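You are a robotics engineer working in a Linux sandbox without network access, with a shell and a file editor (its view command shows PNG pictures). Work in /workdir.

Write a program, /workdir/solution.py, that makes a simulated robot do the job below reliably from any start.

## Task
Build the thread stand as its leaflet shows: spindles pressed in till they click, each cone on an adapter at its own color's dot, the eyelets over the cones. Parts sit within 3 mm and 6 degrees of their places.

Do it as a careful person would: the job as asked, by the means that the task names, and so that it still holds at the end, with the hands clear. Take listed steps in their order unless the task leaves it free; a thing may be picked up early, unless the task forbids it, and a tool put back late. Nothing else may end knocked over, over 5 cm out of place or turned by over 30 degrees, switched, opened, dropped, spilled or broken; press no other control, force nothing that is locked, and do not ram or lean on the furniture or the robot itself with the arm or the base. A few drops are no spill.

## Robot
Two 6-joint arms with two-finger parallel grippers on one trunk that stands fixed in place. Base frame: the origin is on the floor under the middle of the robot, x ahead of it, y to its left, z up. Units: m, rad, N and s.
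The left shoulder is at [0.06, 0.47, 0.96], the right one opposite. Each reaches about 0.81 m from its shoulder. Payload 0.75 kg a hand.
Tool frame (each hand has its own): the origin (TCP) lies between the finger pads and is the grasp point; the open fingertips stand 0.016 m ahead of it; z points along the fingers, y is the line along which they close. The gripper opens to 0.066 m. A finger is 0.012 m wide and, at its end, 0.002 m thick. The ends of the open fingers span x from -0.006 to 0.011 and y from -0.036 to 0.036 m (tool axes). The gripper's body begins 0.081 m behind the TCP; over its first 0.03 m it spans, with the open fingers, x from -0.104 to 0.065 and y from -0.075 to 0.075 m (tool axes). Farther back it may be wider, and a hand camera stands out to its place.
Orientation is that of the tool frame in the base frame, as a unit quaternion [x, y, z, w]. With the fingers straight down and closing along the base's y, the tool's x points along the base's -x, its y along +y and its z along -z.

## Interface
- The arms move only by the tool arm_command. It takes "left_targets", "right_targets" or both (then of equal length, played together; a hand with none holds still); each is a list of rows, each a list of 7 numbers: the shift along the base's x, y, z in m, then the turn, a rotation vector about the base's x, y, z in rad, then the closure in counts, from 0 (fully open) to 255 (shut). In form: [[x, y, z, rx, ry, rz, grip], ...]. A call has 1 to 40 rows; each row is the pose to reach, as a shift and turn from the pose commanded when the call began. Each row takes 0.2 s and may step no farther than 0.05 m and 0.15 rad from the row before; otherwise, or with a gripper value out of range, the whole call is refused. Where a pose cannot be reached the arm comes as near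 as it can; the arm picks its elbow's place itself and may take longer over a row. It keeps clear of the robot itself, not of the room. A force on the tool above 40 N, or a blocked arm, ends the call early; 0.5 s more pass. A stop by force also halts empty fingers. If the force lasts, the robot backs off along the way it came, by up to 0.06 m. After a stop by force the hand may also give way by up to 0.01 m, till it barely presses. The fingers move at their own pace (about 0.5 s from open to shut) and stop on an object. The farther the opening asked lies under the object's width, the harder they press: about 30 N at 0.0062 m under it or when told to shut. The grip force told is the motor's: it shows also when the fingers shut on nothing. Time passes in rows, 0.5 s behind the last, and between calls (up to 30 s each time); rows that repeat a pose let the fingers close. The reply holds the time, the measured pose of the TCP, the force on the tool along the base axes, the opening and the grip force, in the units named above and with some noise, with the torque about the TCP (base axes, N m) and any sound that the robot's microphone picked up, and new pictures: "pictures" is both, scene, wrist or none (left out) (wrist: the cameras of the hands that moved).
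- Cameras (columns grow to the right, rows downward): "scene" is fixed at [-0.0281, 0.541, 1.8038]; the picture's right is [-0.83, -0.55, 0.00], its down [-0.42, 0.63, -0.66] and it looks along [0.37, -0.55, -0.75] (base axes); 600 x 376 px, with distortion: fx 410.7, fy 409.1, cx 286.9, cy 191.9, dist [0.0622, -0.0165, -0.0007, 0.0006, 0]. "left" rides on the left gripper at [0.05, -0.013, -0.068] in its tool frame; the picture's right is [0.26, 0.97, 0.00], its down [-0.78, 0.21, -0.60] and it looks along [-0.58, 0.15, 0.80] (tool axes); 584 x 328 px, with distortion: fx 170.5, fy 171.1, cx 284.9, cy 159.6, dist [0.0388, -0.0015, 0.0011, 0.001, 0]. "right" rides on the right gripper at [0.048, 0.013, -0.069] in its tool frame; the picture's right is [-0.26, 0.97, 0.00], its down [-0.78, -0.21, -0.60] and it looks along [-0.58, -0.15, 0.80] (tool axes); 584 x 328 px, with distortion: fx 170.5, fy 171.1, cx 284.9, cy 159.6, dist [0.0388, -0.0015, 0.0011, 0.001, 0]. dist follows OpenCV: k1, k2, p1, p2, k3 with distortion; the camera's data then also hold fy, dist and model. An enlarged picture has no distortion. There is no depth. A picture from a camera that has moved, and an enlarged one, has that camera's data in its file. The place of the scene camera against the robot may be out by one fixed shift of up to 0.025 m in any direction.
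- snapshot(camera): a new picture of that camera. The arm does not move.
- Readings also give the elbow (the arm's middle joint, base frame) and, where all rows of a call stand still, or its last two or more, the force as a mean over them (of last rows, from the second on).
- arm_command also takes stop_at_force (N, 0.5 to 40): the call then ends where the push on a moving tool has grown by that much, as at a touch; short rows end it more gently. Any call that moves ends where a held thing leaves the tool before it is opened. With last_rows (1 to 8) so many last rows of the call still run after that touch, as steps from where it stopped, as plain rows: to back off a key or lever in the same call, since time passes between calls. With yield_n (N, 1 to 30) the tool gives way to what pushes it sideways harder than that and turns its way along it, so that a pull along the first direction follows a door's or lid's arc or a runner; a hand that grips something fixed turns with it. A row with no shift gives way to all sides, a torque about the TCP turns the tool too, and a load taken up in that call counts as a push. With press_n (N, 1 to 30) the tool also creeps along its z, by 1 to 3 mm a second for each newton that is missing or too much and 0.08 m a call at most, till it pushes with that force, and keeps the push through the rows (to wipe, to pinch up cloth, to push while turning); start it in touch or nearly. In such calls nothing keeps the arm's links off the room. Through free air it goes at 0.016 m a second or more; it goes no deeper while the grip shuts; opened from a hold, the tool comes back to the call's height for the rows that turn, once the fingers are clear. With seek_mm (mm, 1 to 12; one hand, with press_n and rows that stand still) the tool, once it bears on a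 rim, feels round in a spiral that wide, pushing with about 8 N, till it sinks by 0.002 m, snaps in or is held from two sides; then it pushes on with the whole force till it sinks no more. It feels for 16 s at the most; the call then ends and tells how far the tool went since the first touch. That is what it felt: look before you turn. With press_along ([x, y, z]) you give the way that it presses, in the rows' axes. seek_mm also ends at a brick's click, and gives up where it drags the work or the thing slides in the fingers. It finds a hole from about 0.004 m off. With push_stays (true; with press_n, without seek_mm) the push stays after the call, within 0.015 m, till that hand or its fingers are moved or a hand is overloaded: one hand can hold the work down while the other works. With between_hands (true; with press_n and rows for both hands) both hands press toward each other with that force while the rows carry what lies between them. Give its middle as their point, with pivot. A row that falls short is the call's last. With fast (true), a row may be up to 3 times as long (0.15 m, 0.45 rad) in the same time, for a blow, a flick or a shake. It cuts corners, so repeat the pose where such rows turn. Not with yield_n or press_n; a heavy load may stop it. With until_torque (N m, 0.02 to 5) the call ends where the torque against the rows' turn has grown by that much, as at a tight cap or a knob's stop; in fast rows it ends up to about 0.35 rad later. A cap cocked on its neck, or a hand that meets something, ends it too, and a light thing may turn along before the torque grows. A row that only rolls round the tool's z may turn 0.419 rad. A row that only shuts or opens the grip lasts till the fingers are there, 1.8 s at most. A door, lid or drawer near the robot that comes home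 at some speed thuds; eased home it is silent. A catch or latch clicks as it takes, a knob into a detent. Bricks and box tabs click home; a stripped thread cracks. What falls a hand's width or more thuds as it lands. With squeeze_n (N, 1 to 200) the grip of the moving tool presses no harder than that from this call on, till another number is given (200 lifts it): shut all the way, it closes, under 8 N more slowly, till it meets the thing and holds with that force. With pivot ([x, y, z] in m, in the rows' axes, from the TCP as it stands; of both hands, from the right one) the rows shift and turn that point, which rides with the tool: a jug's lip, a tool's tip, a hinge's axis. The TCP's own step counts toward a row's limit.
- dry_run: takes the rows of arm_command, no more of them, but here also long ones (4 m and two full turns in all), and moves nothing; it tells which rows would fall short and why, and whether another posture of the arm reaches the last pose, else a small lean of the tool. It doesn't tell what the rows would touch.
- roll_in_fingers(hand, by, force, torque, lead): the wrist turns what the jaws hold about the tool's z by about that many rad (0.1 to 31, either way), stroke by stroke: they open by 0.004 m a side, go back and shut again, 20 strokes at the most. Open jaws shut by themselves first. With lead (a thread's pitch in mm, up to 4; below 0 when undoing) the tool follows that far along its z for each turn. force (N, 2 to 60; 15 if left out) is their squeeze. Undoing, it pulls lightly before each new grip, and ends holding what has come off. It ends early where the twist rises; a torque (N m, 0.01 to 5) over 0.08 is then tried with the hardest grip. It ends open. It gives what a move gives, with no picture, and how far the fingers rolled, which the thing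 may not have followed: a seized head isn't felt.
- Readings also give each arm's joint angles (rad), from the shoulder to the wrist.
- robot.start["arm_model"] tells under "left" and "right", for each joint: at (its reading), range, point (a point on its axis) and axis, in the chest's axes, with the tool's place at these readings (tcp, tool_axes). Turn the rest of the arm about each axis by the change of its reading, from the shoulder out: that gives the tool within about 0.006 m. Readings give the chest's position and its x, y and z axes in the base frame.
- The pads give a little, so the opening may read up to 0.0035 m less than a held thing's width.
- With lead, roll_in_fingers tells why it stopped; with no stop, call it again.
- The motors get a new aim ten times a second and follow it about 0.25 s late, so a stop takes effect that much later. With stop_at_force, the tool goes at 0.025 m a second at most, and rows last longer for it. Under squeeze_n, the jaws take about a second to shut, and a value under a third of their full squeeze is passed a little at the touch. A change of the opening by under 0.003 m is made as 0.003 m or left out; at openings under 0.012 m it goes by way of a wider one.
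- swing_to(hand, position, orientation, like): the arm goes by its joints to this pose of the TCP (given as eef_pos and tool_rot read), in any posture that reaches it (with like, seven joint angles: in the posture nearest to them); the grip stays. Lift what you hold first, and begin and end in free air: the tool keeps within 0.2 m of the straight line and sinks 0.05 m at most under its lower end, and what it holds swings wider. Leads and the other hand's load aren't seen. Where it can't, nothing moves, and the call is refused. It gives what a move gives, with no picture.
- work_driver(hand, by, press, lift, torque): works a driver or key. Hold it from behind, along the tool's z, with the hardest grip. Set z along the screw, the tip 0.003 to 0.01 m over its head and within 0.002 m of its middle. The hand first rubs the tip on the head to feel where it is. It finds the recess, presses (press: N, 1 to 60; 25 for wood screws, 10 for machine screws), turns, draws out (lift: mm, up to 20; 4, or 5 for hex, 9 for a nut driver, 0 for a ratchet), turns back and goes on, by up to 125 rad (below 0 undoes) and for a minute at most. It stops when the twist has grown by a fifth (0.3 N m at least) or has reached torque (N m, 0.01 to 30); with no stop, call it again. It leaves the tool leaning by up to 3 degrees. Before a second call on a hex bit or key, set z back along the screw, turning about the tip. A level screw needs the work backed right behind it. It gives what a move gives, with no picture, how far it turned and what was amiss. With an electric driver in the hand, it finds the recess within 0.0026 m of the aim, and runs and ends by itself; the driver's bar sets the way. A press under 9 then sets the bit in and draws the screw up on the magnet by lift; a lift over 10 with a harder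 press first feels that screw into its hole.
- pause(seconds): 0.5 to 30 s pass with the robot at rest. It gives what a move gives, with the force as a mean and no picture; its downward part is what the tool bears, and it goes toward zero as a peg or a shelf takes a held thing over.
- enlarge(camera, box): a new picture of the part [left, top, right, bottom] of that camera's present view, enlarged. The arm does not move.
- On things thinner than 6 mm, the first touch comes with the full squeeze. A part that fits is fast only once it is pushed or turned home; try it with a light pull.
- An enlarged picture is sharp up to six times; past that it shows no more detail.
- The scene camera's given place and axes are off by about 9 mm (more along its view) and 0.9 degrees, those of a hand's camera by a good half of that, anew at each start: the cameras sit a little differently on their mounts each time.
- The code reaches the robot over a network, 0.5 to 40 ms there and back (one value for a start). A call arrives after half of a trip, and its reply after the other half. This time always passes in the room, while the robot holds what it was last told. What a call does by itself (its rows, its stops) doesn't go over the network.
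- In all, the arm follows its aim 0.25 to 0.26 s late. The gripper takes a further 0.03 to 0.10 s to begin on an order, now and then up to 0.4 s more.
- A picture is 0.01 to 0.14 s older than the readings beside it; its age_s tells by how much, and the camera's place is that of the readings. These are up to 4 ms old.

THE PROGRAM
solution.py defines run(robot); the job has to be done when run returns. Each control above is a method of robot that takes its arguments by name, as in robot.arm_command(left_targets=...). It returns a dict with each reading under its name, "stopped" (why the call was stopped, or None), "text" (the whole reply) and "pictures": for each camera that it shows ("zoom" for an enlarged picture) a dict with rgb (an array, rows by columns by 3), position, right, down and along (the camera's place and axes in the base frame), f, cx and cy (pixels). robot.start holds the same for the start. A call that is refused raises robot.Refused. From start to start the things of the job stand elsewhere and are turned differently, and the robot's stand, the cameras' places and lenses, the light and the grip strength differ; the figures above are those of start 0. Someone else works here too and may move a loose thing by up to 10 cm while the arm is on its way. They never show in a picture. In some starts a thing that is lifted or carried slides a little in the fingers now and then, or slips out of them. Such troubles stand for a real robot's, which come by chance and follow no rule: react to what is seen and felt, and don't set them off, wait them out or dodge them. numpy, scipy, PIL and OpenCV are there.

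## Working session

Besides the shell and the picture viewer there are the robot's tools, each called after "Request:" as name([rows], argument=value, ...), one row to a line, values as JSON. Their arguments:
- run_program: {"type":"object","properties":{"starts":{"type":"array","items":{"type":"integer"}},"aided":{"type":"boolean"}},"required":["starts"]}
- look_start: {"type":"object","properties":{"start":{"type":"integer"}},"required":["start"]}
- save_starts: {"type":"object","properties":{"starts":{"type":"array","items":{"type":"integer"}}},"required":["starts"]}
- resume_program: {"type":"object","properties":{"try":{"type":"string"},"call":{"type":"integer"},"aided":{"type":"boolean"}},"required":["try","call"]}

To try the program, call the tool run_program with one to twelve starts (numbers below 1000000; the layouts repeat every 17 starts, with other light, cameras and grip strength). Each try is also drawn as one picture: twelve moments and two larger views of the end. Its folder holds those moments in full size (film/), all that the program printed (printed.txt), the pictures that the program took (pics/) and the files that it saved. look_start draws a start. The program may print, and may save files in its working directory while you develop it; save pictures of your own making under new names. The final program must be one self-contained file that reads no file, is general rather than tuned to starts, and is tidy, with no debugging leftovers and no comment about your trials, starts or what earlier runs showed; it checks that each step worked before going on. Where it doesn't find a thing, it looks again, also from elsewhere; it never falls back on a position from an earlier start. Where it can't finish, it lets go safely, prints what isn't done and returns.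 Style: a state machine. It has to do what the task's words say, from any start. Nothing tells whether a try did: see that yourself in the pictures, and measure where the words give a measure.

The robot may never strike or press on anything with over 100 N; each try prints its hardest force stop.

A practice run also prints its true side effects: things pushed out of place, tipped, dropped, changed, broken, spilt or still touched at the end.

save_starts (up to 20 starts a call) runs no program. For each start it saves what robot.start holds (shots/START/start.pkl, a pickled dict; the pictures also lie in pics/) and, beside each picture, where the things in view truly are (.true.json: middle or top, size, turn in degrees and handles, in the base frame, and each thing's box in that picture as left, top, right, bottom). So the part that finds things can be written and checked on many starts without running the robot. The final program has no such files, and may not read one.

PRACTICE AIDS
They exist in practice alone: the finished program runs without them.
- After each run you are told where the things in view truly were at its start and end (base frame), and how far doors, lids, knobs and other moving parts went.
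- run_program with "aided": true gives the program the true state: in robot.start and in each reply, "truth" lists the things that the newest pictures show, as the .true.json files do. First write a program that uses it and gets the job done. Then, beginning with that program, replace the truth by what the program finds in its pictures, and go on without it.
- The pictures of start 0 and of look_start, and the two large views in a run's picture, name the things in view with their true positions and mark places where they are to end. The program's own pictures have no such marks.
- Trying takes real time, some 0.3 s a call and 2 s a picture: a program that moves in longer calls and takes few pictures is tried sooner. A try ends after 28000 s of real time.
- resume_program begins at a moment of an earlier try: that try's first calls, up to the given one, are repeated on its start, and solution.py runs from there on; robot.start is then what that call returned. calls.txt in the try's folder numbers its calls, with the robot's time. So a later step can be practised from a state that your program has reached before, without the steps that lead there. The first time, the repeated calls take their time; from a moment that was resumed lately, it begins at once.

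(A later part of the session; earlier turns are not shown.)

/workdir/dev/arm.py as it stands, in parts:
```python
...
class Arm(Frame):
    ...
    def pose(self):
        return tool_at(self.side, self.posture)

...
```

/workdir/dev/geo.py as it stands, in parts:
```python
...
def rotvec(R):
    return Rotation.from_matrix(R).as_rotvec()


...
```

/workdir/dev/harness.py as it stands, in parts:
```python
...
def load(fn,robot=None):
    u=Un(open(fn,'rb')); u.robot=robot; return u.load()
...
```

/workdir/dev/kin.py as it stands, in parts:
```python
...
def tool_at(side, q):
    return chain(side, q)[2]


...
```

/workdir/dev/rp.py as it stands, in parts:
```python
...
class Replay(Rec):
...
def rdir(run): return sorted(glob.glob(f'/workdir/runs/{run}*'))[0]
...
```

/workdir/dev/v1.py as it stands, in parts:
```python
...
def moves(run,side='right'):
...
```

Request:
run_program(starts=[174,175,176,179,182,184,171,177,185], aided=true)

```text
start 174: the program ran to its end; ended at 1065 s after 650 calls; force stops 0; side effects: none; picture: runs/030_start174/film.png
truly, at the start (base frame, m): thread stand base middle [0.528, -0.176, 0.928], turned -95.0 degrees; red thread cone middle [0.4, -0.44, 0.95], turned 140.0 degrees; cone adapter middle [0.423, -0.123, 0.922], turned 42.0 degrees; yellow thread cone middle [0.489, -0.404, 0.95], turned -149.0 degrees; cone adapter middle [0.41, -0.177, 0.922], turned -119.0 degrees; green thread cone middle [0.408, -0.351, 0.95], turned 59.0 degrees; cone adapter middle [0.416, -0.243, 0.922], turned -5.0 degrees; blue thread cone middle [0.482, -0.562, 0.95], turned 98.0 degrees; flat mast middle [0.505, 0.063, 0.994], turned -83.0 degrees; thread guide bar middle [0.587, -0.445, 0.917], turned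 -90.0 degrees; cone spindle middle [0.477, 0.289, 0.963], turned -83.0 degrees; cone spindle middle [0.45, 0.139, 0.922], turned -124.0 degrees; cone spindle middle [0.572, 0.151, 0.922], turned -20.0 degrees; cone spindle middle [0.433, 0.018, 0.922], turned -170.0 degrees; spindle rack middle [0.491, 0.18, 0.923], turned -83.0 degrees; thimble middle [0.59, 0.03, 0.92], turned 90.0 degrees
truly, at the end (base frame, m): thread stand base middle [0.528, -0.176, 0.928], turned -95.0 degrees; cone adapter middle [0.511, -0.208, 0.944], turned -170.0 degrees; red thread cone middle [0.523, -0.076, 0.972], turned 180.0 degrees; cone adapter middle [0.523, -0.076, 0.944], turned 13.0 degrees; yellow thread cone middle [0.517, -0.14, 0.972], turned -124.0 degrees; green thread cone middle [0.511, -0.208, 0.972], turned 70.0 degrees; cone adapter middle [0.506, -0.273, 0.944], turned -11.0 degrees; blue thread cone middle [0.506, -0.272, 0.972], turned -161.0 degrees; flat mast middle [0.563, -0.179, 0.994], turned -95.0 degrees; thread guide bar middle [0.541, -0.177, 1.063], turned -95.0 degrees; cone spindle middle [0.506, -0.273, 0.954], turned -153.0 degrees; cone spindle middle [0.523, -0.076, 0.954], turned 116.0 degrees; cone spindle middle [0.517, -0.142, 0.954], turned -92.0 degrees; cone spindle middle [0.512, -0.208, 0.954], turned 102.0 degrees
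truly, parts that move: glue drawer slides from 0 (shut) to 320 (open) mm: 0 at the start, 0 to 0 on the way, 0 at the end; red thread drawer slides from 0 (shut) to 135 (open) mm: 0 at the start, 0 to 0 on the way, 0 at the end; spares drawer slides from 0 (shut) to 320 (open) mm: 0 at the start, 0 to 0 on the way, 0 at the end
done 14 calls 650 wall 1652 cpu 200 rss 289

start 175: the program ran to its end; ended at 859 s after 442 calls; force stops 0; side effects: none; picture: runs/030_start175/film.png
truly, at the start (base frame, m): thread stand base middle [0.57, -0.19, 0.928], turned -90.0 degrees; cone adapter middle [0.484, -0.054, 0.922], turned 112.0 degrees; red thread cone middle [0.479, -0.47, 0.95], turned -81.0 degrees; cone adapter middle [0.47, -0.152, 0.922], turned -99.0 degrees; yellow thread cone middle [0.531, -0.395, 0.95], turned -63.0 degrees; cone adapter middle [0.462, -0.2, 0.922], turned -3.0 degrees; green thread cone middle [0.436, -0.32, 0.95], turned 142.0 degrees; cone adapter middle [0.48, -0.251, 0.922], turned -98.0 degrees; blue thread cone middle [0.56, -0.508, 0.95], turned -68.0 degrees; flat mast middle [0.51, 0.057, 0.994], turned -79.0 degrees; thread guide bar middle [0.636, -0.445, 0.917], turned -90.0 degrees; cone spindle middle [0.517, 0.26, 0.935], turned -24.0 degrees; cone spindle middle [0.478, 0.224, 0.963], turned -79.0 degrees; cone spindle middle [0.456, 0.118, 0.934], turned -158.0 degrees; cone spindle middle [0.548, 0.02, 0.922], turned 163.0 degrees; spindle rack middle [0.488, 0.173, 0.923], turned -79.0 degrees
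truly, at the end (base frame, m): thread stand base middle [0.57, -0.19, 0.928], turned -90.0 degrees; cone adapter middle [0.484, -0.054, 0.922], turned 112.0 degrees; red thread cone middle [0.479, -0.47, 0.95], turned -81.0 degrees; cone adapter middle [0.47, -0.152, 0.922], turned -99.0 degrees; yellow thread cone middle [0.531, -0.395, 0.95], turned -63.0 degrees; cone adapter middle [0.462, -0.2, 0.922], turned -3.0 degrees; green thread cone middle [0.436, -0.32, 0.95], turned 142.0 degrees; cone adapter middle [0.48, -0.251, 0.922], turned -98.0 degrees; blue thread cone middle [0.56, -0.508, 0.95], turned -68.0 degrees; flat mast middle [0.51, 0.059, 0.994], turned -79.0 degrees; thread guide bar middle [0.636, -0.445, 0.917], turned -90.0 degrees; cone spindle middle [0.556, -0.091, 0.954], turned 29.0 degrees; cone spindle middle [0.556, -0.223, 0.954], turned 105.0 degrees; cone spindle middle [0.556, -0.157, 0.954], turned -2.0 degrees; cone spindle middle [0.563, -0.293, 0.965], turned 148.0 degrees
#185 pick: there is no room to grip the spindle
#197 line_up: the right hand was stopped on its way
#204 check_seat: the spindle is not home
#243 check_seat: the spindle is not home
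#282 check_seat: the spindle is not home
#321 check_seat: the spindle is not home
#362 check_seat: the spindle is not home
#402 check_seat: the spindle is not home
#442 check_seat: the spindle is not home
done 3 calls 442 wall 1240 cpu 184 rss 269

start 176: the program ran to its end; ended at 1256 s after 807 calls; force stops 0; side effects: none; picture: runs/030_start176/film.png
truly, at the start (base frame, m): thread stand base middle [0.509, -0.286, 0.928], turned -99.0 degrees; cone adapter middle [0.373, -0.211, 0.922], turned -44.0 degrees; red thread cone middle [0.379, -0.547, 0.95], turned -4.0 degrees; cone adapter middle [0.381, -0.155, 0.922], turned 173.0 degrees; yellow thread cone middle [0.45, -0.513, 0.95], turned -89.0 degrees; cone adapter middle [0.4, -0.3, 0.922], turned -83.0 degrees; green thread cone middle [0.369, -0.432, 0.95], turned 17.0 degrees; cone adapter middle [0.354, -0.286, 0.922], turned -113.0 degrees; blue thread cone middle [0.378, -0.644, 0.95], turned -169.0 degrees; flat mast middle [0.375, -0.078, 0.994], turned -90.0 degrees; thread guide bar middle [0.535, -0.569, 0.917], turned -93.0 degrees; cone spindle middle [0.421, 0.19, 0.922], turned -161.0 degrees; cone spindle middle [0.416, 0.047, 0.935], turned -10.0 degrees; cone spindle middle [0.336, 0.017, 0.922], turned -120.0 degrees; cone spindle middle [0.328, -0.033, 0.922], turned 170.0 degrees; red thread drawer middle [0.717, 0.493, 1.086], slid to 0.0 (shut 0.0, open 0.135)
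truly, at the end (base frame, m): thread stand base middle [0.509, -0.286, 0.928], turned -99.0 degrees; cone adapter middle [0.49, -0.316, 0.944], turned -53.0 degrees; red thread cone middle [0.511, -0.186, 0.972], turned 48.0 degrees; cone adapter middle [0.48, -0.382, 0.944], turned 150.0 degrees; yellow thread cone middle [0.499, -0.252, 0.972], turned -68.0 degrees; green thread cone middle [0.491, -0.316, 0.972], turned 38.0 degrees; blue thread cone middle [0.48, -0.382, 0.972], turned -133.0 degrees; flat mast middle [0.542, -0.291, 0.994], turned -98.0 degrees; thread guide bar middle [0.521, -0.288, 1.063], turned -98.0 degrees; cone spindle middle [0.5, -0.251, 0.954], turned -104.0 degrees; cone spindle middle [0.51, -0.186, 0.954], turned -164.0 degrees; cone spindle middle [0.49, -0.316, 0.954], turned -11.0 degrees; cone spindle middle [0.48, -0.382, 0.954], turned -2.0 degrees
truly, parts that move: red thread drawer slides from 0 (shut) to 135 (open) mm: 0 at the start, 0 to 0 on the way, 0 at the end; glue drawer slides from 0 (shut) to 320 (open) mm: 0 at the start, 0 to 0 on the way, 0 at the end; spares drawer slides from 0 (shut) to 320 (open) mm: 0 at the start, 0 to 0 on the way, 0 at the end
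#167 line_up: the spindle does not go on
#293 line_up: the spindle does not go on
done 14 calls 807 wall 1832 cpu 231 rss 283

start 179: the program ran to its end; ended at 1750 s after 1221 calls; force stops 0; side effects: none; picture: runs/030_start179/film.png
truly, at the start (base frame, m): thread stand base middle [0.548, -0.171, 0.928], turned -93.0 degrees; cone adapter middle [0.447, -0.082, 0.922], turned 108.0 degrees; red thread cone middle [0.427, -0.526, 0.95], turned -169.0 degrees; cone adapter middle [0.438, -0.162, 0.922], turned 87.0 degrees; yellow thread cone middle [0.539, -0.408, 0.95], turned -135.0 degrees; cone adapter middle [0.437, -0.211, 0.922], turned -19.0 degrees; green thread cone middle [0.449, -0.357, 0.95], turned 164.0 degrees; cone adapter middle [0.452, -0.281, 0.922], turned -8.0 degrees; blue thread cone middle [0.539, -0.561, 0.95], turned -25.0 degrees; flat mast middle [0.496, 0.01, 0.994], turned -82.0 degrees; thread guide bar middle [0.634, -0.441, 0.917], turned -94.0 degrees; cone spindle middle [0.421, 0.294, 0.92], turned -156.0 degrees; cone spindle middle [0.474, 0.179, 0.963], turned -82.0 degrees; cone spindle middle [0.482, 0.121, 0.963], turned -82.0 degrees; cone spindle middle [0.489, 0.064, 0.963], turned -82.0 degrees; spindle rack middle [0.481, 0.127, 0.923], turned -82.0 degrees
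truly, at the end (base frame, m): thread stand base middle [0.547, -0.171, 0.928], turned -93.0 degrees; red thread cone middle [0.537, -0.071, 0.972], turned -144.0 degrees; yellow thread cone middle [0.535, -0.136, 0.972], turned -107.0 degrees; green thread cone middle [0.531, -0.203, 0.972], turned 172.0 degrees; blue thread cone middle [0.529, -0.269, 0.972], turned 18.0 degrees; flat mast middle [0.58, -0.173, 0.994], turned -93.0 degrees; thread guide bar middle [0.559, -0.172, 1.063], turned -94.0 degrees; cone spindle middle [0.528, -0.27, 0.954], turned 43.0 degrees
truly, parts that move: glue drawer slides from 0 (shut) to 320 (open) mm: 0 at the start, 0 to 0 on the way, 0 at the end; spares drawer slides from 0 (shut) to 320 (open) mm: 0 at the start, 0 to 0 on the way, 0 at the end; bulb drawer slides from 0 (shut) to 320 (open) mm: 0 at the start, 0 to 0 on the way, 0 at the end
#823 line_up: the mast does not go on
#949 line_up: the mast does not go on
#1090 line_up: the mast does not go on
done 14 calls 1221 wall 2524 cpu 246 rss 256

start 182: the program ran to its end; ended at 1388 s after 958 calls; force stops 0; side effects: none; picture: runs/030_start182/film.png
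truly, at the start (base frame, m): thread stand base middle [0.577, -0.201, 0.928], turned -92.0 degrees; cone adapter middle [0.483, -0.081, 0.922], turned 165.0 degrees; red thread cone middle [0.492, -0.603, 0.95], turned -95.0 degrees; cone adapter middle [0.469, -0.189, 0.922], turned -106.0 degrees; yellow thread cone middle [0.535, -0.429, 0.95], turned -108.0 degrees; cone adapter middle [0.467, -0.274, 0.922], turned -81.0 degrees; green thread cone middle [0.452, -0.442, 0.95], turned -13.0 degrees; cone adapter middle [0.463, -0.359, 0.922], turned -150.0 degrees; blue thread cone middle [0.56, -0.539, 0.95], turned -87.0 degrees; flat mast middle [0.485, 0.02, 0.994], turned -87.0 degrees; thread guide bar middle [0.634, -0.508, 0.917], turned -89.0 degrees; cone spindle middle [0.51, 0.279, 0.922], turned 83.0 degrees; cone spindle middle [0.436, 0.209, 0.922], turned -5.0 degrees; cone spindle middle [0.524, 0.155, 0.934], turned 6.0 degrees; cone spindle middle [0.483, 0.074, 0.963], turned -87.0 degrees; spindle rack middle [0.479, 0.138, 0.923], turned -87.0 degrees
truly, at the end (base frame, m): thread stand base middle [0.577, -0.201, 0.928], turned -92.0 degrees; cone adapter middle [0.567, -0.101, 0.944], turned 151.0 degrees; red thread cone middle [0.568, -0.101, 0.972], turned -20.0 degrees; yellow thread cone middle [0.565, -0.169, 0.972], turned -64.0 degrees; green thread cone middle [0.564, -0.232, 0.972], turned 16.0 degrees; blue thread cone middle [0.561, -0.299, 0.972], turned -73.0 degrees; flat mast middle [0.451, -0.203, 0.913], turned 179.0 degrees; thread guide bar middle [0.634, -0.508, 0.917], turned -89.0 degrees; cone spindle middle [0.561, -0.299, 0.954], turned -24.0 degrees
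truly, parts that move: glue drawer slides from 0 (shut) to 320 (open) mm: 0 at the start, 0 to 0 on the way, 0 at the end; spares drawer slides from 0 (shut) to 320 (open) mm: 0 at the start, 0 to 0 on the way, 0 at the end; mending drawer slides from 0 (shut) to 320 (open) mm: 0 at the start, 0 to 0 on the way, 0 at the end; bulb drawer slides from 0 (shut) to 320 (open) mm: 0 at the start, 0 to 0 on the way, 0 at the end
#620 line_up: the mast does not go on
#742 line_up: the mast does not go on
#883 line_up: the mast does not go on
done 12 calls 958 wall 2007 cpu 184 rss 272

start 184: the program ran to its end; ended at 1176 s after 813 calls; force stops 0; side effects: none; picture: runs/030_start184/film.png
truly, at the start (base frame, m): thread stand base middle [0.513, -0.216, 0.928], turned -94.0 degrees; cone adapter middle [0.389, -0.111, 0.922], turned -38.0 degrees; red thread cone middle [0.396, -0.533, 0.95], turned -180.0 degrees; cone adapter middle [0.414, -0.25, 0.922], turned -64.0 degrees; yellow thread cone middle [0.44, -0.411, 0.95], turned -67.0 degrees; cone adapter middle [0.392, -0.186, 0.922], turned -111.0 degrees; green thread cone middle [0.353, -0.388, 0.95], turned -99.0 degrees; cone adapter middle [0.418, -0.34, 0.922], turned -1.0 degrees; flat mast middle [0.368, -0.021, 0.994], turned -87.0 degrees; thread guide bar middle [0.528, -0.503, 0.917], turned -88.0 degrees; cone spindle middle [0.431, 0.252, 0.922], turned 142.0 degrees; cone spindle middle [0.359, 0.149, 0.963], turned -87.0 degrees; cone spindle middle [0.438, 0.045, 0.922], turned 32.0 degrees; cone spindle middle [0.365, 0.033, 0.963], turned -87.0 degrees; red thread drawer middle [0.717, 0.543, 1.086], slid to 0.0 (shut 0.0, open 0.135); yellow thread drawer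 middle [0.717, 0.543, 1.013], slid to 0.0 (shut 0.0, open 0.135)
truly, at the end (base frame, m): thread stand base middle [0.513, -0.216, 0.928], turned -94.0 degrees; cone adapter middle [0.502, -0.182, 0.944], turned -41.0 degrees; red thread cone middle [0.507, -0.116, 0.972], turned -124.0 degrees; cone adapter middle [0.506, -0.116, 0.944], turned -53.0 degrees; yellow thread cone middle [0.503, -0.182, 0.972], turned -41.0 degrees; cone adapter middle [0.497, -0.248, 0.944], turned -116.0 degrees; green thread cone middle [0.498, -0.247, 0.972], turned -88.0 degrees; cone adapter middle [0.492, -0.313, 0.944], turned -4.0 degrees; blue thread cone middle [0.493, -0.313, 0.972], turned -48.0 degrees; flat mast middle [0.547, -0.218, 0.994], turned -95.0 degrees; thread guide bar middle [0.525, -0.216, 1.063], turned -94.0 degrees; cone spindle middle [0.492, -0.313, 0.954], turned 35.0 degrees
truly, parts that move: red thread drawer slides from 0 (shut) to 135 (open) mm: 0 at the start, 0 to 0 on the way, 0 at the end; yellow thread drawer slides from 0 (shut) to 135 (open) mm: 0 at the start, 0 to 0 on the way, 0 at the end; glue drawer slides from 0 (shut) to 320 (open) mm: 0 at the start, 0 to 0 on the way, 0 at the end; spares drawer slides from 0 (shut) to 320 (open) mm: 0 at the start, 0 to 0 on the way, 0 at the end
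#40 line_up: there is no free way for the right hand
#166 line_up: the spindle does not go on
done 14 calls 813 wall 1723 cpu 176 rss 275

start 171: the program ran to its end; ended at 1175 s after 713 calls; force stops 0; side effects: none; picture: runs/030_start171/film.png
truly, at the start (base frame, m): thread stand base middle [0.542, -0.17, 0.928], turned -102.0 degrees; cone adapter middle [0.523, 0.014, 0.922], turned 115.0 degrees; red thread cone middle [0.398, -0.437, 0.95], turned 126.0 degrees; cone adapter middle [0.434, -0.079, 0.922], turned -108.0 degrees; yellow thread cone middle [0.503, -0.355, 0.95], turned -90.0 degrees; cone adapter middle [0.394, -0.191, 0.922], turned -69.0 degrees; green thread cone middle [0.475, -0.418, 0.95], turned 5.0 degrees; cone adapter middle [0.39, -0.305, 0.922], turned -101.0 degrees; blue thread cone middle [0.468, -0.546, 0.95], turned 144.0 degrees; flat mast middle [0.426, 0.025, 0.994], turned -91.0 degrees; thread guide bar middle [0.581, -0.486, 0.917], turned -86.0 degrees; cone spindle middle [0.431, 0.317, 0.941], turned 69.0 degrees; cone spindle middle [0.483, 0.232, 0.922], turned 126.0 degrees; cone spindle middle [0.39, 0.107, 0.922], turned -33.0 degrees; cone spindle middle [0.372, 0.088, 0.922], turned 56.0 degrees; pin dish middle [0.66, 0.28, 0.93], turned 90.0 degrees
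truly, at the end (base frame, m): thread stand base middle [0.542, -0.17, 0.928], turned -102.0 degrees; cone adapter middle [0.507, -0.263, 0.944], turned 132.0 degrees; red thread cone middle [0.548, -0.07, 0.972], turned -158.0 degrees; yellow thread cone middle [0.536, -0.134, 0.972], turned -87.0 degrees; green thread cone middle [0.522, -0.198, 0.972], turned 38.0 degrees; blue thread cone middle [0.507, -0.262, 0.972], turned -168.0 degrees; flat mast middle [0.575, -0.177, 0.994], turned -102.0 degrees; thread guide bar middle [0.554, -0.172, 1.063], turned -102.0 degrees; cone spindle middle [0.535, -0.135, 0.954], turned 156.0 degrees; cone spindle middle [0.507, -0.264, 0.954], turned -19.0 degrees; cone spindle middle [0.521, -0.199, 0.954], turned 45.0 degrees
truly, parts that move: glue drawer slides from 0 (shut) to 320 (open) mm: 0 at the start, 0 to 0 on the way, 0 at the end; spares drawer slides from 0 (shut) to 320 (open) mm: 0 at the start, 0 to 0 on the way, 0 at the end
#85 check_seat: the spindle is not home
done 14 calls 713 wall 1752 cpu 218 rss 269

start 177: the program ran to its end; ended at 1015 s after 622 calls; force stops 0; side effects: none; picture: runs/030_start177/film.png
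truly, at the start (base frame, m): thread stand base middle [0.534, -0.19, 0.928], turned -93.0 degrees; cone adapter middle [0.432, -0.085, 0.922], turned 37.0 degrees; red thread cone middle [0.426, -0.5, 0.95], turned -23.0 degrees; cone adapter middle [0.438, -0.142, 0.922], turned 59.0 degrees; yellow thread cone middle [0.487, -0.384, 0.95], turned -16.0 degrees; cone adapter middle [0.432, -0.213, 0.922], turned 114.0 degrees; green thread cone middle [0.402, -0.413, 0.95], turned 25.0 degrees; cone adapter middle [0.437, -0.293, 0.922], turned 73.0 degrees; blue thread cone middle [0.509, -0.528, 0.95], turned -156.0 degrees; flat mast middle [0.412, 0.06, 0.994], turned -96.0 degrees; thread guide bar middle [0.586, -0.445, 0.917], turned -90.0 degrees; cone spindle middle [0.482, 0.316, 0.922], turned 12.0 degrees; cone spindle middle [0.43, 0.229, 0.963], turned -96.0 degrees; cone spindle middle [0.459, 0.1, 0.922], turned -46.0 degrees; cone spindle middle [0.458, 0.032, 0.922], turned 146.0 degrees; spindle rack middle [0.424, 0.177, 0.923], turned -96.0 degrees
truly, at the end (base frame, m): thread stand base middle [0.534, -0.19, 0.928], turned -93.0 degrees; red thread cone middle [0.525, -0.092, 0.972], turned 19.0 degrees; yellow thread cone middle [0.522, -0.156, 0.972], turned 26.0 degrees; green thread cone middle [0.52, -0.222, 0.972], turned 37.0 degrees; blue thread cone middle [0.517, -0.288, 0.972], turned -99.0 degrees; flat mast middle [0.568, -0.192, 0.994], turned -94.0 degrees; thread guide bar middle [0.546, -0.19, 1.063], turned -95.0 degrees; cone spindle middle [0.525, -0.091, 0.954], turned 139.0 degrees; cone spindle middle [0.522, -0.157, 0.954], turned 57.0 degrees; cone spindle middle [0.516, -0.289, 0.954], turned -16.0 degrees
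truly, parts that move: glue drawer slides from 0 (shut) to 320 (open) mm: 0 at the start, 0 to 0 on the way, 0 at the end; spares drawer slides from 0 (shut) to 320 (open) mm: 0 at the start, 0 to 0 on the way, 0 at the end
done 14 calls 622 wall 1625 cpu 242 rss 227

start 185: the program ran to its end; ended at 898 s after 477 calls; force stops 0; side effects: none; picture: runs/030_start185/film.png
truly, at the start (base frame, m): thread stand base middle [0.499, -0.165, 0.928], turned -86.0 degrees; cone adapter middle [0.323, -0.042, 0.922], turned 101.0 degrees; red thread cone middle [0.34, -0.456, 0.95], turned 90.0 degrees; cone adapter middle [0.391, -0.149, 0.922], turned -56.0 degrees; yellow thread cone middle [0.458, -0.403, 0.95], turned -116.0 degrees; cone adapter middle [0.338, -0.178, 0.922], turned -75.0 degrees; green thread cone middle [0.362, -0.331, 0.95], turned -138.0 degrees; cone adapter middle [0.353, -0.243, 0.922], turned -165.0 degrees; blue thread cone middle [0.425, -0.495, 0.95], turned -72.0 degrees; flat mast middle [0.365, 0.025, 0.994], turned -92.0 degrees; thread guide bar middle [0.536, -0.445, 0.917], turned -90.0 degrees; cone spindle middle [0.424, 0.295, 0.922], turned 177.0 degrees; cone spindle middle [0.331, 0.212, 0.922], turned -159.0 degrees; cone spindle middle [0.308, 0.131, 0.922], turned 179.0 degrees; cone spindle middle [0.4, 0.017, 0.922], turned -138.0 degrees; spindle rack middle [0.369, 0.142, 0.923], turned -92.0 degrees
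truly, at the end (base frame, m): thread stand base middle [0.498, -0.165, 0.928], turned -86.0 degrees; cone adapter middle [0.483, -0.064, 0.996], turned 81.0 degrees; red thread cone middle [0.34, -0.456, 0.95], turned 90.0 degrees; cone adapter middle [0.391, -0.149, 0.922], turned -56.0 degrees; yellow thread cone middle [0.458, -0.403, 0.95], turned -116.0 degrees; cone adapter middle [0.338, -0.178, 0.922], turned -75.0 degrees; green thread cone middle [0.362, -0.331, 0.95], turned -138.0 degrees; cone adapter middle [0.353, -0.243, 0.922], turned -165.0 degrees; blue thread cone middle [0.425, -0.495, 0.95], turned -72.0 degrees; flat mast middle [0.527, 0.483, 0.921], turned -79.0 degrees; thread guide bar middle [0.536, -0.445, 0.917], turned -90.0 degrees; cone spindle middle [0.476, -0.068, 0.954], turned 170.0 degrees; cone spindle middle [0.486, -0.199, 0.954], turned -177.0 degrees; cone spindle middle [0.481, -0.134, 0.954], turned 164.0 degrees; cone spindle middle [0.491, -0.265, 0.954], turned 41.0 degrees
truly, parts that move: yellow thread drawer slides from 0 (shut) to 135 (open) mm: 0 at the start, 0 to 0 on the way, 0 at the end; bobbins drawer slides from 0 (shut) to 135 (open) mm: 0 at the start, 0 to 0 on the way, 0 at the end; red thread drawer slides from 0 (shut) to 135 (open) mm: 0 at the start, 0 to 0 on the way, 0 at the end; spares drawer slides from 0 (shut) to 320 (open) mm: 0 at the start, 0 to 0 on the way, 0 at the end
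#298 check_seat: the adapter is not home
#301 press_home: the adapter is not where it was
#326 press_home: the adapter is not where it was
#351 press_home: the adapter is not where it was
#376 press_home: the adapter is not where it was
#401 press_home: the adapter is not where it was
#426 press_home: the adapter is not where it was
#451 press_home: the adapter is not where it was
#476 press_home: the adapter is not where it was
done 4 calls 477 wall 1342 cpu 195 rss 274
```

```bash
cd /workdir/dev && python lg.py 030_start175 165 290 | cut -c1-1500; python lg.py 030_start185 255 330 | cut -c1-1500;  python lg.py 030_start182 470 760 | cut -c1-1500; python lg.py 030_start176 30 300 | cut -c1-1800
```

```text
/workdir/runs/030_start175  | 172 PRESS P10:0.5 1.2/0.4 P15:-0.2 1.2/0.4 <178 heard: snap> P20:0.9* | 181 CHECK 0.3/0.1
182 PICK spindle R:h27 w11/19 l-60 c1.9 t112 xrspin !! pick: there is no room to grip the spindle
185 RECOV
185 PICK spindle R:h45 w11/21 l60 c3.3 t102 | 195 LINE_ <197 stopped in row 12 (right hand): the held thing left the tool; the comm> !! line_up: the right hand was stopped on its way
197 RECOV | 198 CHECK xrspin 13.5/4.4 s13.5/4.4 11.4/6.6 s11.3/6.9 !! check_seat: the spindle is not home
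204 RECOV
204 SURVE xsleaf xladap xladap xladap xlspoo xlthim xladap xladap xladap xlspoo xlthim xlspoo xlthim | 225 PRESS R:h42 w11/21 l60 c3.3 t0 | 237 CHECK xrspin 11.6/5.4 s11.6/5.4 11.3/5.9 s11.3/5.9 !! check_seat: the spindle is not home
243 RECOV
243 SURVE xsthim xlspoo | 264 PRESS R:h42 w11/21 l60 c3.3 t1 | 276 CHECK xrspin 11.5/6.0 s11.5/6.0 11.3/6.4 s11.3/6.5 !! check_seat: the spindle is not home
282 RECOV
282 SURVE xlthim
/workdir/runs/030_start185  | 257 CHECK 0.4/0.1
258 PICK adapter R:h19 w22/36 l30 c1.3 t0 | 269 LINE_ s76.5/2.1 75.4/3.2 60.5/2.0 62.4/1.6 63.0/0.7 60.4/1.2 57.2/1.7 | 284 PRESS P4:0.2 xradap 55.6/0.9 P8:1.9 xradap 55.3/15.3 | 292 CHECK xradap xradap 27.9/0.0 s27.9/0.0 55.4/0.8 s55.4/0.8 !! check_seat: the adapter is not home
298 RECOV | 298 PRESS R:h17 w22/36 l30 c1.3 t4 xradap !! press_home: the adapter is not where it was
301 RECOV
301 SURVE xladap xradap | 323 PRESS R:h17 w22/36 l30 c1.3 t4 xradap !! press_home: the adapter is not where it was
326 RECOV
326 SURVE xsadap xlrack xladap xradap
/workdir/runs/030_start182  | 470 LINE_ s77.0/2.0 76.4/2.2 60.4/0.9 62.8/0.7 63.6/0.9 62.0/0.8 59.4/1.0 54.5/1.0 | 487 PRESS P4:-0.0 0.0/0.2 | 493 CHECK 0.0/0.0 s0.0/0.5
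495 PICK mast R:h99 w24/38 l60 c1.6 t0 | 505 LINE_ s47.4/1.0 47.6/0.6 32.0/4.4 34.2/1.8 34.9/1.1 35.3/1.7 35.3/1.6 34.8/3.8 32.5/4.0 34.1/2.9 35.3/1.4 36.1/2.6 33.8/3.4 35.1/2.6 34.7/1.8 32.7/1.8 35.9/2.8 35.2/2.3 36.2/1.8 34.1/1.5 35.0/2.7 35.8/4.0 32.2/4.2 35.0/3.3 35.6/2.4 33.3/2.7 35.2/3.6 35.6/1.6 32.4/2.1 32.5/3.0 34.7/1.3 33.7/1.1 35.9/0.8 35.2/1.1 34.7/1.6 35.5/2.0 32.4/2.0 34.9/3.0 35.6/2.6 35.8/1.8 34.0/3.1 35.6/1.3 32.5/1.4 32.6/2.5 34.5/2.2 35.9/3.8 35.9/0.6 34.2/2.9 35.1/1.6 32.5/2.8 35.4/2.3 34.5/2.0 34.2/0.5 36.0/2.3 34.4/1.8 34.6/1.7 32.7/1.7 !! line_up: the mast does not go on
620 RECOV | 629 LINE_ s49.1/2.2 49.2/2.4 33.1/3.4 33.0/2.0 33.0/2.4 34.7/0.9 33.1/1.8 34.7/1.4 33.6/1.6 36.3/1.5 33.7/2.0 35.7/0.8 35.5/0.5 32.9/1.1 32.9/2.1 35.1/2.1 35.8/4.2 34.9/0.9 34.1/2.1 35.3/3.1 35.2/1.1 33.0/2.6 35.0/2.4 35.5/3.6 35.3/3.5 35.4/2.7 35.2/3.2 33.6/2.3 33.0/3.6 35.6/0.8 34.1/2.6 35.5/3.7 36.4/0.9 34.4/3.6 34.1/2.0 32.4/2.6 35.3/3.5 34.4/3.0 35.8/1.7 34.7/4.1 36.4/2.1 34.9/2.6 33.2/2.8 35.2/2.2 35.1/2.3 35.8/2.1 33.2/3.8 35.6/3.1 34.4/2.1 33.0/3.1 36.4/1.8 34.0/0.8 36.1/2.8 34.0/1.4 33.2/1.5 33.2/1.7 !! line_up: the mast does not go on
742 RECOV xsthim | 750 SET_D
756 PICK mast R:h124 w24/34 l-75 c4.2 t87
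/workdir/runs/030_start176  | 36 LINE_ s23.9/0.9 23.8/0.5 15.9/4.1 14.0/2.4 15.5/2.8 14.6/2.0 15.2/2.5 15.4/2.6 12.1/2.3 15.7/2.6 15.9/1.5 14.5/2.6 15.6/2.3 14.9/2.5 16.2/2.6 12.2/2.5 15.4/3.0 15.3/2.1 15.0/2.1 15.6/3.0 15.3/2.0 15.0/1.7 11.4/1.5 11.5/1.9 14.6/2.6 16.2/3.4 15.4/2.7 14.4/3.9 16.1/2.6 14.9/3.4 11.9/3.2 15.3/1.4 15.1/1.8 15.7/2.0 15.8/1.9 16.0/2.1 14.0/0.8 11.6/0.8 10.7/1.0 10.6/1.0 10.5/1.0 15.5/3.6 14.6/2.6 16.7/3.4 14.0/2.3 16.3/3.0 15.8/2.7 11.6/2.6 14.7/3.0 14.7/2.8 15.9/3.7 15.1/2.3 15.7/3.2 15.4/2.6 11.7/2.1 16.1/0.6 14.7/1.7 15.5/1.5 15.2/1.7 14.8/2.3 15.0/0.9 11.8/0.7 11.0/0.9 10.8/1.0 10.7/1.1 !! line_up: the spindle does not go on
167 RECOV | 176 LINE_ s26.0/0.6 26.4/1.3 15.4/3.1 15.5/2.3 15.2/3.1 15.9/2.1 14.6/2.7 16.0/2.8 11.8/2.7 15.2/2.8 14.5/1.4 15.3/3.1 14.9/2.6 16.0/2.8 15.1/3.0 11.6/2.4 15.9/2.0 15.0/2.4 15.8/2.3 14.9/2.6 15.2/2.4 14.7/1.7 11.6/2.1 15.3/3.8 15.4/3.8 14.8/2.3 16.2/3.7 15.2/4.2 15.1/4.1 11.7/3.4 14.9/0.8 15.7/1.9 15.4/1.8 14.1/1.5 16.0/2.3 15.4/1.0 11.8/1.8 14.3/2.8 16.1/3.6 15.1/3.6 16.4/2.1 14.4/2.7 14.4/3.8 11.4/4.0 15.1/2.7 16.4/3.7 15.2/2.5 14.4/3.0 15.3/3.4 16.2/3.8 11.8/3.6 15.6/2.7 15.9/1.9 14.1/1.4 15.6/1.2 16.1/1.9 14.4/1.9 11.6/2.4 !! line_up: the spindle does not go on
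293 RECOV
```

```bash
cd /workdir/dev && awk '/== call 36 /,/== call 167/' ../runs/030_start176/log.txt | grep -E "stroke|sight|travel|sink" | head -50 | cut -c1-190; awk '/== call 505 /,/== call 620/' ../runs/030_start182/log.txt | grep -E "stroke|sight|travel|sink" | head -44 | cut -c1-190
```

```text
      travel 3 legs miss [-0.2 -1.4 -2.8  0.3  0.2 -0.2] q[0.28 0.37 1.56 0.91 0.99 1.66] off[ 0.68  0.59 -0.63 -3.12  0.55 -2.43] st[0.69 1.1  0.75 1.02 0.4  0.98]
      sight scene h23.9 miss[-0.47 -0.77] tilt[0.2 0.3 0.1] sd1.45
      sight right h23.8 miss[-0.15 -0.46] tilt[ 0.4  0.4 -0.3] sd0.31
      stroke miss [-0.4  2.3  0.8  0.2  0.   0.5] trim [-2.21 -2.84  5.16 -2.93 -5.06  2.64]
      sight right h15.9 miss[0.85 4.  ] tilt[ 0.2 -0.1  0.4] sd0.48
      stroke miss [ 0.5 -1.  -1.2  0.  -0.1 -0.1] trim [-0.5  -3.43  2.31 -5.17 -2.09  6.56]
      sight right h14.0 miss[2.37 0.61] tilt[-0.1 -0.1 -0.1] sd0.45
      stroke miss [ 0.   0.8  0.8  0.  -0.2  0.1] trim [-1.79 -2.78  3.1  -5.42 -1.23  6.92]
      sight right h15.5 miss[1.64 2.31] tilt[ 0.1 -0.2  0.1] sd0.42
      stroke miss [-0.6  0.4 -0.4 -0.   0.2  0.2] trim [-2.2  -4.42  4.81 -4.95 -4.99  5.93]
      sight right h14.6 miss[1.02 1.72] tilt[-0.1  0.2  0.2] sd0.41
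      stroke miss [ 0.3 -0.8 -0.1 -0.1 -0.2  0.1] trim [-1.23 -3.61  3.51 -4.26 -3.44  9.57]
      sight right h15.2 miss[2.38 0.75] tilt[-0.1 -0.4 -0.1] sd0.42
      stroke miss [ 0.3  0.2  0.  -0.   0.  -0.4] trim [-2.12 -2.55  2.03 -3.86  0.74  4.78]
      sight right h15.4 miss[2.06 1.6 ] tilt[ 0.  -0.  -0.5] sd0.41
      sink 4 moved [-2.4 -1.  -5.1  0.   0.3  0.1]
      sight right h12.1 miss[1.79 1.4 ] tilt[-0.1 -0.  -0.6] sd0.42
      stroke miss [-0.6  1.   0.6 -0.3  0.1  0.1] trim [-4.92 -2.55  5.8   2.95 -1.85 -2.44]
      sight right h15.7 miss[0.76 2.48] tilt[-0.2 -0.1  0.1] sd0.43
      stroke miss [-0.5 -0.9  0.4  0.3  0.1  0.1] trim [-2.12 -1.29  2.82 -3.3  -4.39  3.29]
      sight right h15.9 miss[0.95 1.13] tilt[ 0.4 -0.   0.1] sd0.44
      stroke miss [ 0.7 -0.4 -0.9 -0.1 -0.2  0. ] trim [-1.53 -2.57  2.37 -3.73 -1.93  7.76]
      sight right h14.5 miss[2.32 1.28] tilt[-0.1 -0.3 -0. ] sd0.41
      stroke miss [-0.5  0.6  0.4 -0.  -0.  -0.3] trim [-3.48  0.24 -0.91 -3.33  2.98  3.45]
      sight right h15.6 miss[0.81 2.16] tilt[ 0.  -0.  -0.3] sd0.43
      stroke miss [ 0.3 -0.3 -0.5  0.1  0.3  0.2] trim [-1.4  -3.45  3.09 -4.91 -3.72  4.95]
      sight right h14.9 miss[1.75 1.75] tilt[0.1 0.2 0.2] sd0.42
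      stroke miss [-0.7  1.   0.4 -0.3 -0.1  0.1] trim [-4.67 -1.73  3.16  0.24 -1.85  1.2 ]
      sight right h16.2 miss[0.81 2.5 ] tilt[-0.2 -0.3 -0.1] sd0.46
      sink 4 moved [-2.2 -0.8 -5.2  0.1  0.2  0. ]
      sight right h12.2 miss[0.6  2.41] tilt[-0.3 -0.3 -0.1] sd0.45
      stroke miss [ 0.5 -1.8  0.2  0.1  0.   0.1] trim [-0.72 -2.11  3.93 -0.9  -6.29  4.78]
      sight right h15.4 miss[ 2.84 -0.84] tilt[ 0.1 -0.2  0. ] sd0.42
      stroke miss [ 0.1 -0.3  0.2 -0.1 -0.  -0.4] trim [-1.39  0.44  0.86  0.26 -1.24  0.73]
      sight right h15.3 miss[1.97 0.71] tilt[-0.1 -0.2 -0.5] sd0.42
      stroke miss [-0.4  0.8 -0.4  0.2 -0.   0.3] trim [-1.67 -1.18  0.96 -3.98 -3.09  7.2 ]
      sight right h15.0 miss[1.06 1.79] tilt[ 0.3 -0.2  0.3] sd0.42
      stroke miss [ 1.   0.7  0.2 -0.   0.1 -0. ] trim [-2.27 -4.24  6.72 -2.24 -5.27  2.67]
      sight right h15.6 miss[2.49 1.64] tilt[-0.1 -0.1 -0.1] sd0.40
      stroke miss [ 0.1 -0.2  0.1  0.1  0.  -0.2] trim [-1.5  -3.69  5.2  -4.8  -4.13  2.87]
      sight right h15.3 miss[1.93 0.63] tilt[ 0.1 -0.1 -0.1] sd0.42
      stroke miss [-0.1 -0.2 -0.  -0.3 -0.1  0.2] trim [-2.07 -3.55  6.72  0.27 -5.46  1.32]
      sight right h15.0 miss[1.64 0.53] tilt[-0.2 -0.2  0.1] sd0.40
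      sink 4 moved [-2.2 -1.1 -4.8  0.   0.1  0.1]
      sight right h11.4 miss[1.45 0.34] tilt[-0.3 -0.3  0.2] sd0.42
      sink 4 moved [-1.9 -0.6 -1.2  0.3 -0.1  0.1]
      sight right h11.5 miss[1.59 1.06] tilt[-0.  -0.5  0.1] sd0.43
      stroke miss [-0.7  0.  -0.5 -0.   0.2 -0.3] trim [-2.91 -1.72  2.52 -0.26 -1.93 -2.4 ]
      sight right h14.6 miss[1.47 2.11] tilt[ 0.1  0.1 -0.3] sd0.44
      stroke miss [-0.   0.   0.9  0.1 -0.3  0. ] trim [-2.68  0.48  0.31 -3.1   0.25  2.2 ]
      travel 3 legs miss [-0.2 -2.5  0.3  0.1 -0.2 -0.1] q[ 0.6   0.38  1.36 -0.93  0.68  1.19] off[ 1.34  0.29 -0.22 -1.37 -0.68 -0.32] st[1.09 1.16 1.02 0.4  1.4  0.77]
      sight scene h47.4 miss[ 0.25 -0.98] tilt[ 0.7 -0.2 -0.2] sd1.34
      sight right h47.6 miss[-0.01 -0.55] tilt[ 0.8 -0.2 -0.3] sd1.30
      stroke miss [ 0.6  4.8 -3.1 -0.3  0.3  0.3] trim [ -4.86 -11.07  11.79  -6.14  -4.25   8.92]
      sight right h32.0 miss[0.77 4.29] tilt[-0.3  0.7  0.2] sd1.50
      stroke miss [-0.9  1.4 -1.   0.2  0.1  0.5] trim [-4.98 -9.39  7.31 -9.55  3.42 10.57]
      sight right h34.2 miss[0.11 1.77] tilt[0.2 0.3 0.4] sd1.72
      stroke miss [-0.1  0.1 -0.2  0.1  0.1  0. ] trim [ -4.66  -9.21   7.27 -12.23   4.15  12.22]
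      sight right h34.9 miss[ 1.11 -0.28] tilt[-0.1  0.2 -0. ] sd1.78
      stroke miss [-0.1 -0.3 -0.  -0.2 -0.  -0.2] trim [ -5.66 -10.04   8.4   -9.51  -0.28  11.27]
      sight right h35.3 miss[ 1.49 -0.84] tilt[-0.2  0.1 -0.2] sd1.87
      stroke miss [-0.9  1.5  0.   0.2  0.1  0.3] trim [ -6.99  -8.65   6.81 -12.54   2.7   12.42]
      sight right h35.3 miss[0.44 1.59] tilt[0.1 0.  0.3] sd1.94
      stroke miss [ 1.3 -1.5 -0.4 -0.1 -0.2 -0.3] trim [ -5.29 -10.57   6.94  -4.12   2.32   5.  ]
      sight right h34.8 miss[ 3.36 -1.77] tilt[-0.2 -0.2 -0.3] sd2.02
      sink 4 moved [-1.3  0.4 -2.4  0.2 -0.2  0.1]
      sight right h32.5 miss[ 3.84 -1.27] tilt[-0.1 -0.3 -0.2] sd2.12
      stroke miss [ 1.2 -1.1 -0.7 -0.3 -0.  -0.1] trim [ -3.94 -13.35   9.4   -2.43   0.14   7.55]
      sight right h34.1 miss[ 2.54 -1.31] tilt[-0.3 -0.2 -0.1] sd2.19
      stroke miss [ 0.6 -1.6  0.5  0.3  0.4 -0.2] trim [ -0.75 -12.74  12.89 -16.41  -1.68  17.94]
      sight right h35.3 miss[ 1.17 -0.72] tilt[ 0.2  0.2 -0.1] sd2.26
      stroke miss [-1.7  2.4  1.   0.  -0.   0.3] trim [ -4.34 -10.48  11.68 -17.34  -1.07  19.15]
      sight right h36.1 miss[-0.14  2.58] tilt[-0.  -0.1  0.3] sd2.33
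      stroke miss [ 1.2 -0.7 -1.3 -0.2 -0.3 -0.1] trim [ -3.71 -13.4   10.07  -3.95   0.43   7.57]
      sight right h33.8 miss[ 3.3  -0.79] tilt[-0.2 -0.4 -0.1] sd2.41
      stroke miss [-1.2  2.   0.1  0.2  0.1  0.1] trim [ -6.56 -13.01  10.9   -8.44  -0.85   8.25]
      sight right h35.1 miss[-0.06  2.61] tilt[ 0.2 -0.   0.1] sd2.47
      stroke miss [-0.2 -1.8 -0.5 -0.   0.1 -0. ] trim [ -4.29 -10.26   5.95  -9.02   1.21   9.13]
      sight right h34.7 miss[ 1.11 -1.36] tilt[-0.1  0.   0. ] sd2.51
      sink 4 moved [-1.2  0.1 -2.2  0.1 -0.2 -0.1]
      sight right h32.7 miss[ 1.58 -0.91] tilt[-0.  -0.1  0. ] sd2.59
      stroke miss [ 0.6 -0.6  0.6  0.3 -0.1  0.1] trim [-1.56 -8.5   3.8  -9.75  7.88  8.01]
      sight right h35.9 miss[ 2.68 -0.88] tilt[ 0.3 -0.3  0.2] sd2.63
      stroke miss [ 0.2 -0.6  0.3 -0.2  0.2 -0. ] trim [ -0.75  -8.86   7.09 -17.5    4.25  18.05]
      sight right h35.2 miss[ 1.74 -1.43] tilt[-0.2  0.1  0. ] sd2.69
      stroke miss [-0.1  0.8  1.2 -0.2 -0.3 -0.2] trim [ -3.96 -10.62  10.98 -10.41  -2.54  12.91]
      sight right h36.2 miss[ 1.74 -0.31] tilt[-0.3 -0.3 -0.1] sd2.76
      stroke miss [-0.1 -0.4 -0.7  0.1  0.2  0.3] trim [ -1.42  -8.93   8.33 -18.64   3.21  20.54]
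      sight right h34.1 miss[ 1.18 -1.  ] tilt[0.1 0.1 0.4] sd2.83
      stroke miss [ 0.3 -0.6  0.1 -0.2 -0.2 -0.1] trim [ -1.48  -9.16   7.25 -11.21   2.74  15.76]
      sight right h35.0 miss[ 2.12 -1.61] tilt[-0.2 -0.3 -0.1] sd2.89
      stroke miss [-2.5  4.   0.8  0.2  0.   0.4] trim [ -7.48  -7.36   6.83 -13.55   2.66  15.11]
      sight right h35.8 miss[-0.99  3.88] tilt[ 0.2 -0.   0.4] sd2.93
      sink 4 moved [-1.   0.1 -3.5  0.1 -0.1 -0. ]
```

```bash
cd /workdir/dev && cat > v2.py <<'E'
from rp import *
for run in sys.argv[1:]:
    d=rdir(run); R=Replay(d,0); X={'left':[],'right':[]}
    for n,f in R.pics.items():
        m=R.moves.get(n-1)
        if not m: continue
        j=json.load(open(f[:-4]+'.json')); P=np.array(j['position'])
        if np.linalg.norm(P-m[4])>.12: continue
        T=tool_at(m[1],np.delete(m[3],2)*JOINT_SIGNS[m[1]]); T[:3,3]=m[4]
        u,_,vt=np.linalg.svd(np.c_[j['right'],j['down'],j['along']]); X[m[1]].append((n,T,pose(u@vt,P)))
    for side,x in X.items():
        if len(x)<8: continue
        Rs=np.array([T[:3,:3] for _,T,_ in x]); dp=np.array([C[:3,3]-T[:3,3] for _,T,C in x])
        loc=np.einsum('nji,nj->ni',Rs,dp); print(run,side,len(x),'mount mean',loc.mean(0)*1e3,'sd',loc.std(0)*1e3)
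        A=np.concatenate([np.c_[r,np.eye(3)] for r in Rs]); s=np.linalg.lstsq(A,dp.ravel(),rcond=None)[0]; print('   tool-fixed',s[:3]*1e3,'base-fixed',s[3:]*1e3,'res',(A@s-dp.ravel()).reshape(-1,3).std(0)*1e3)
        M0_=inv(x[0][1])@x[0][2]; rv=np.array([rotvec((inv(T)@C)[:3,:3]@M0_[:3,:3].T) for _,T,C in x]); print('   rot sd mrad',rv.std(0)*1e3)
        A=np.concatenate([np.c_[np.eye(3),r.T] for r in Rs]); s=np.linalg.lstsq(A,rv.ravel(),rcond=None)[0]; print('   rot base-fixed',s[3:]*1e3,'res',(A@s-rv.ravel()).reshape(-1,3).std(0)*1e3)
E
python v2.py 030_start176 030_start182 030_start177; head -30 ../runs/030_start176/calls.txt; cat $(ls ../runs/030_start176/pics/*.json | sed -n 30p)
```

```text
030_start176 left 14 mount mean [ 47.92 -12.58 -69.77] sd [0.53 0.51 0.35]
   tool-fixed [ 47.79 -12.72 -69.32] base-fixed [-0.82  0.09  0.39] res [0.15 0.13 0.15]
   rot sd mrad [1.06 1.03 0.8 ]
   rot base-fixed [-0.16 -0.5  -0.91] res [0.94 0.87 0.83]
030_start176 right 284 mount mean [ 47.6   12.88 -69.94] sd [1.02 0.8  0.32]
   tool-fixed [ 47.83  12.73 -69.29] base-fixed [ 1.03 -0.27  1.04] res [0.15 0.16 0.18]
   rot sd mrad [0.99 0.89 0.91]
   rot base-fixed [-0.32 -0.41 -0.54] res [0.75 0.87 0.9 ]
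030_start182 left 14 mount mean [ 48.05 -12.42 -70.02] sd [0.52 0.81 0.31]
   tool-fixed [ 47.85 -12.68 -69.25] base-fixed [-0.5   1.06  0.54] res [0.17 0.11 0.13]
   rot sd mrad [1.27 1.59 0.7 ]
   rot base-fixed [-1.28 -1.11 -1.38] res [0.93 0.84 0.62]
030_start182 right 350 mount mean [ 47.29  11.89 -70.04] sd [1.06 1.07 0.68]
   tool-fixed [ 47.82  12.7  -69.3 ] base-fixed [ 0.4  -1.42  1.4 ] res [0.16 0.16 0.16]
   rot sd mrad [1.56 1.29 1.08]
   rot base-fixed [-1.06 -1.18 -1.39] res [0.77 0.87 0.89]
030_start177 left 18 mount mean [ 47.22 -12.81 -68.48] sd [0.6  0.64 0.28]
   tool-fixed [ 47.31 -12.56 -68.49] base-fixed [ 0.38 -0.74  0.4 ] res [0.15 0.16 0.16]
   rot sd mrad [1.04 0.7  1.07]
   rot base-fixed [-0.24  0.34 -0.41] res [0.93 0.64 1.07]
030_start177 right 196 mount mean [ 47.5   13.53 -70.14] sd [0.71 0.57 0.45]
   tool-fixed [ 47.83  12.67 -69.35] base-fixed [-0.44  1.07  1.04] res [0.15 0.17 0.17]
   rot sd mrad [0.72 0.92 0.82]
   rot base-fixed [-0.34  0.01 -0.33] res [0.68 0.9  0.82]
1 0.1 s snapshot
2 0.3 s enlarge
3 5.6 s arm_command
4 5.7 s snapshot
5 5.9 s enlarge
6 8.8 s arm_command
7 8.8 s snapshot
8 8.8 s enlarge
9 8.8 s enlarge
10 8.9 s enlarge
11 8.9 s enlarge
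12 8.9 s enlarge
13 8.9 s enlarge
14 30.2 s arm_command
15 36.9 s arm_command
16 36.9 s enlarge
17 40.8 s arm_command
18 40.9 s enlarge
19 50.8 s arm_command
20 51.7 s arm_command
21 53.6 s arm_command
22 53.6 s enlarge
23 56.7 s arm_command
24 56.7 s enlarge
25 59.8 s arm_command
26 59.8 s enlarge
27 64.3 s arm_command
28 91.1 s arm_command
29 92.2 s arm_command
30 92.2 s snapshot
{"position": [0.5275, -0.2189, 1.0522], "right": [0.8989, -0.3749, -0.2268], "down": [-0.4138, -0.8967, -0.1572], "along": [-0.1444, 0.2352, -0.9612], "f": 295.3, "cx": 272.9, "cy": 178.1, "age_s": 0.027}
```

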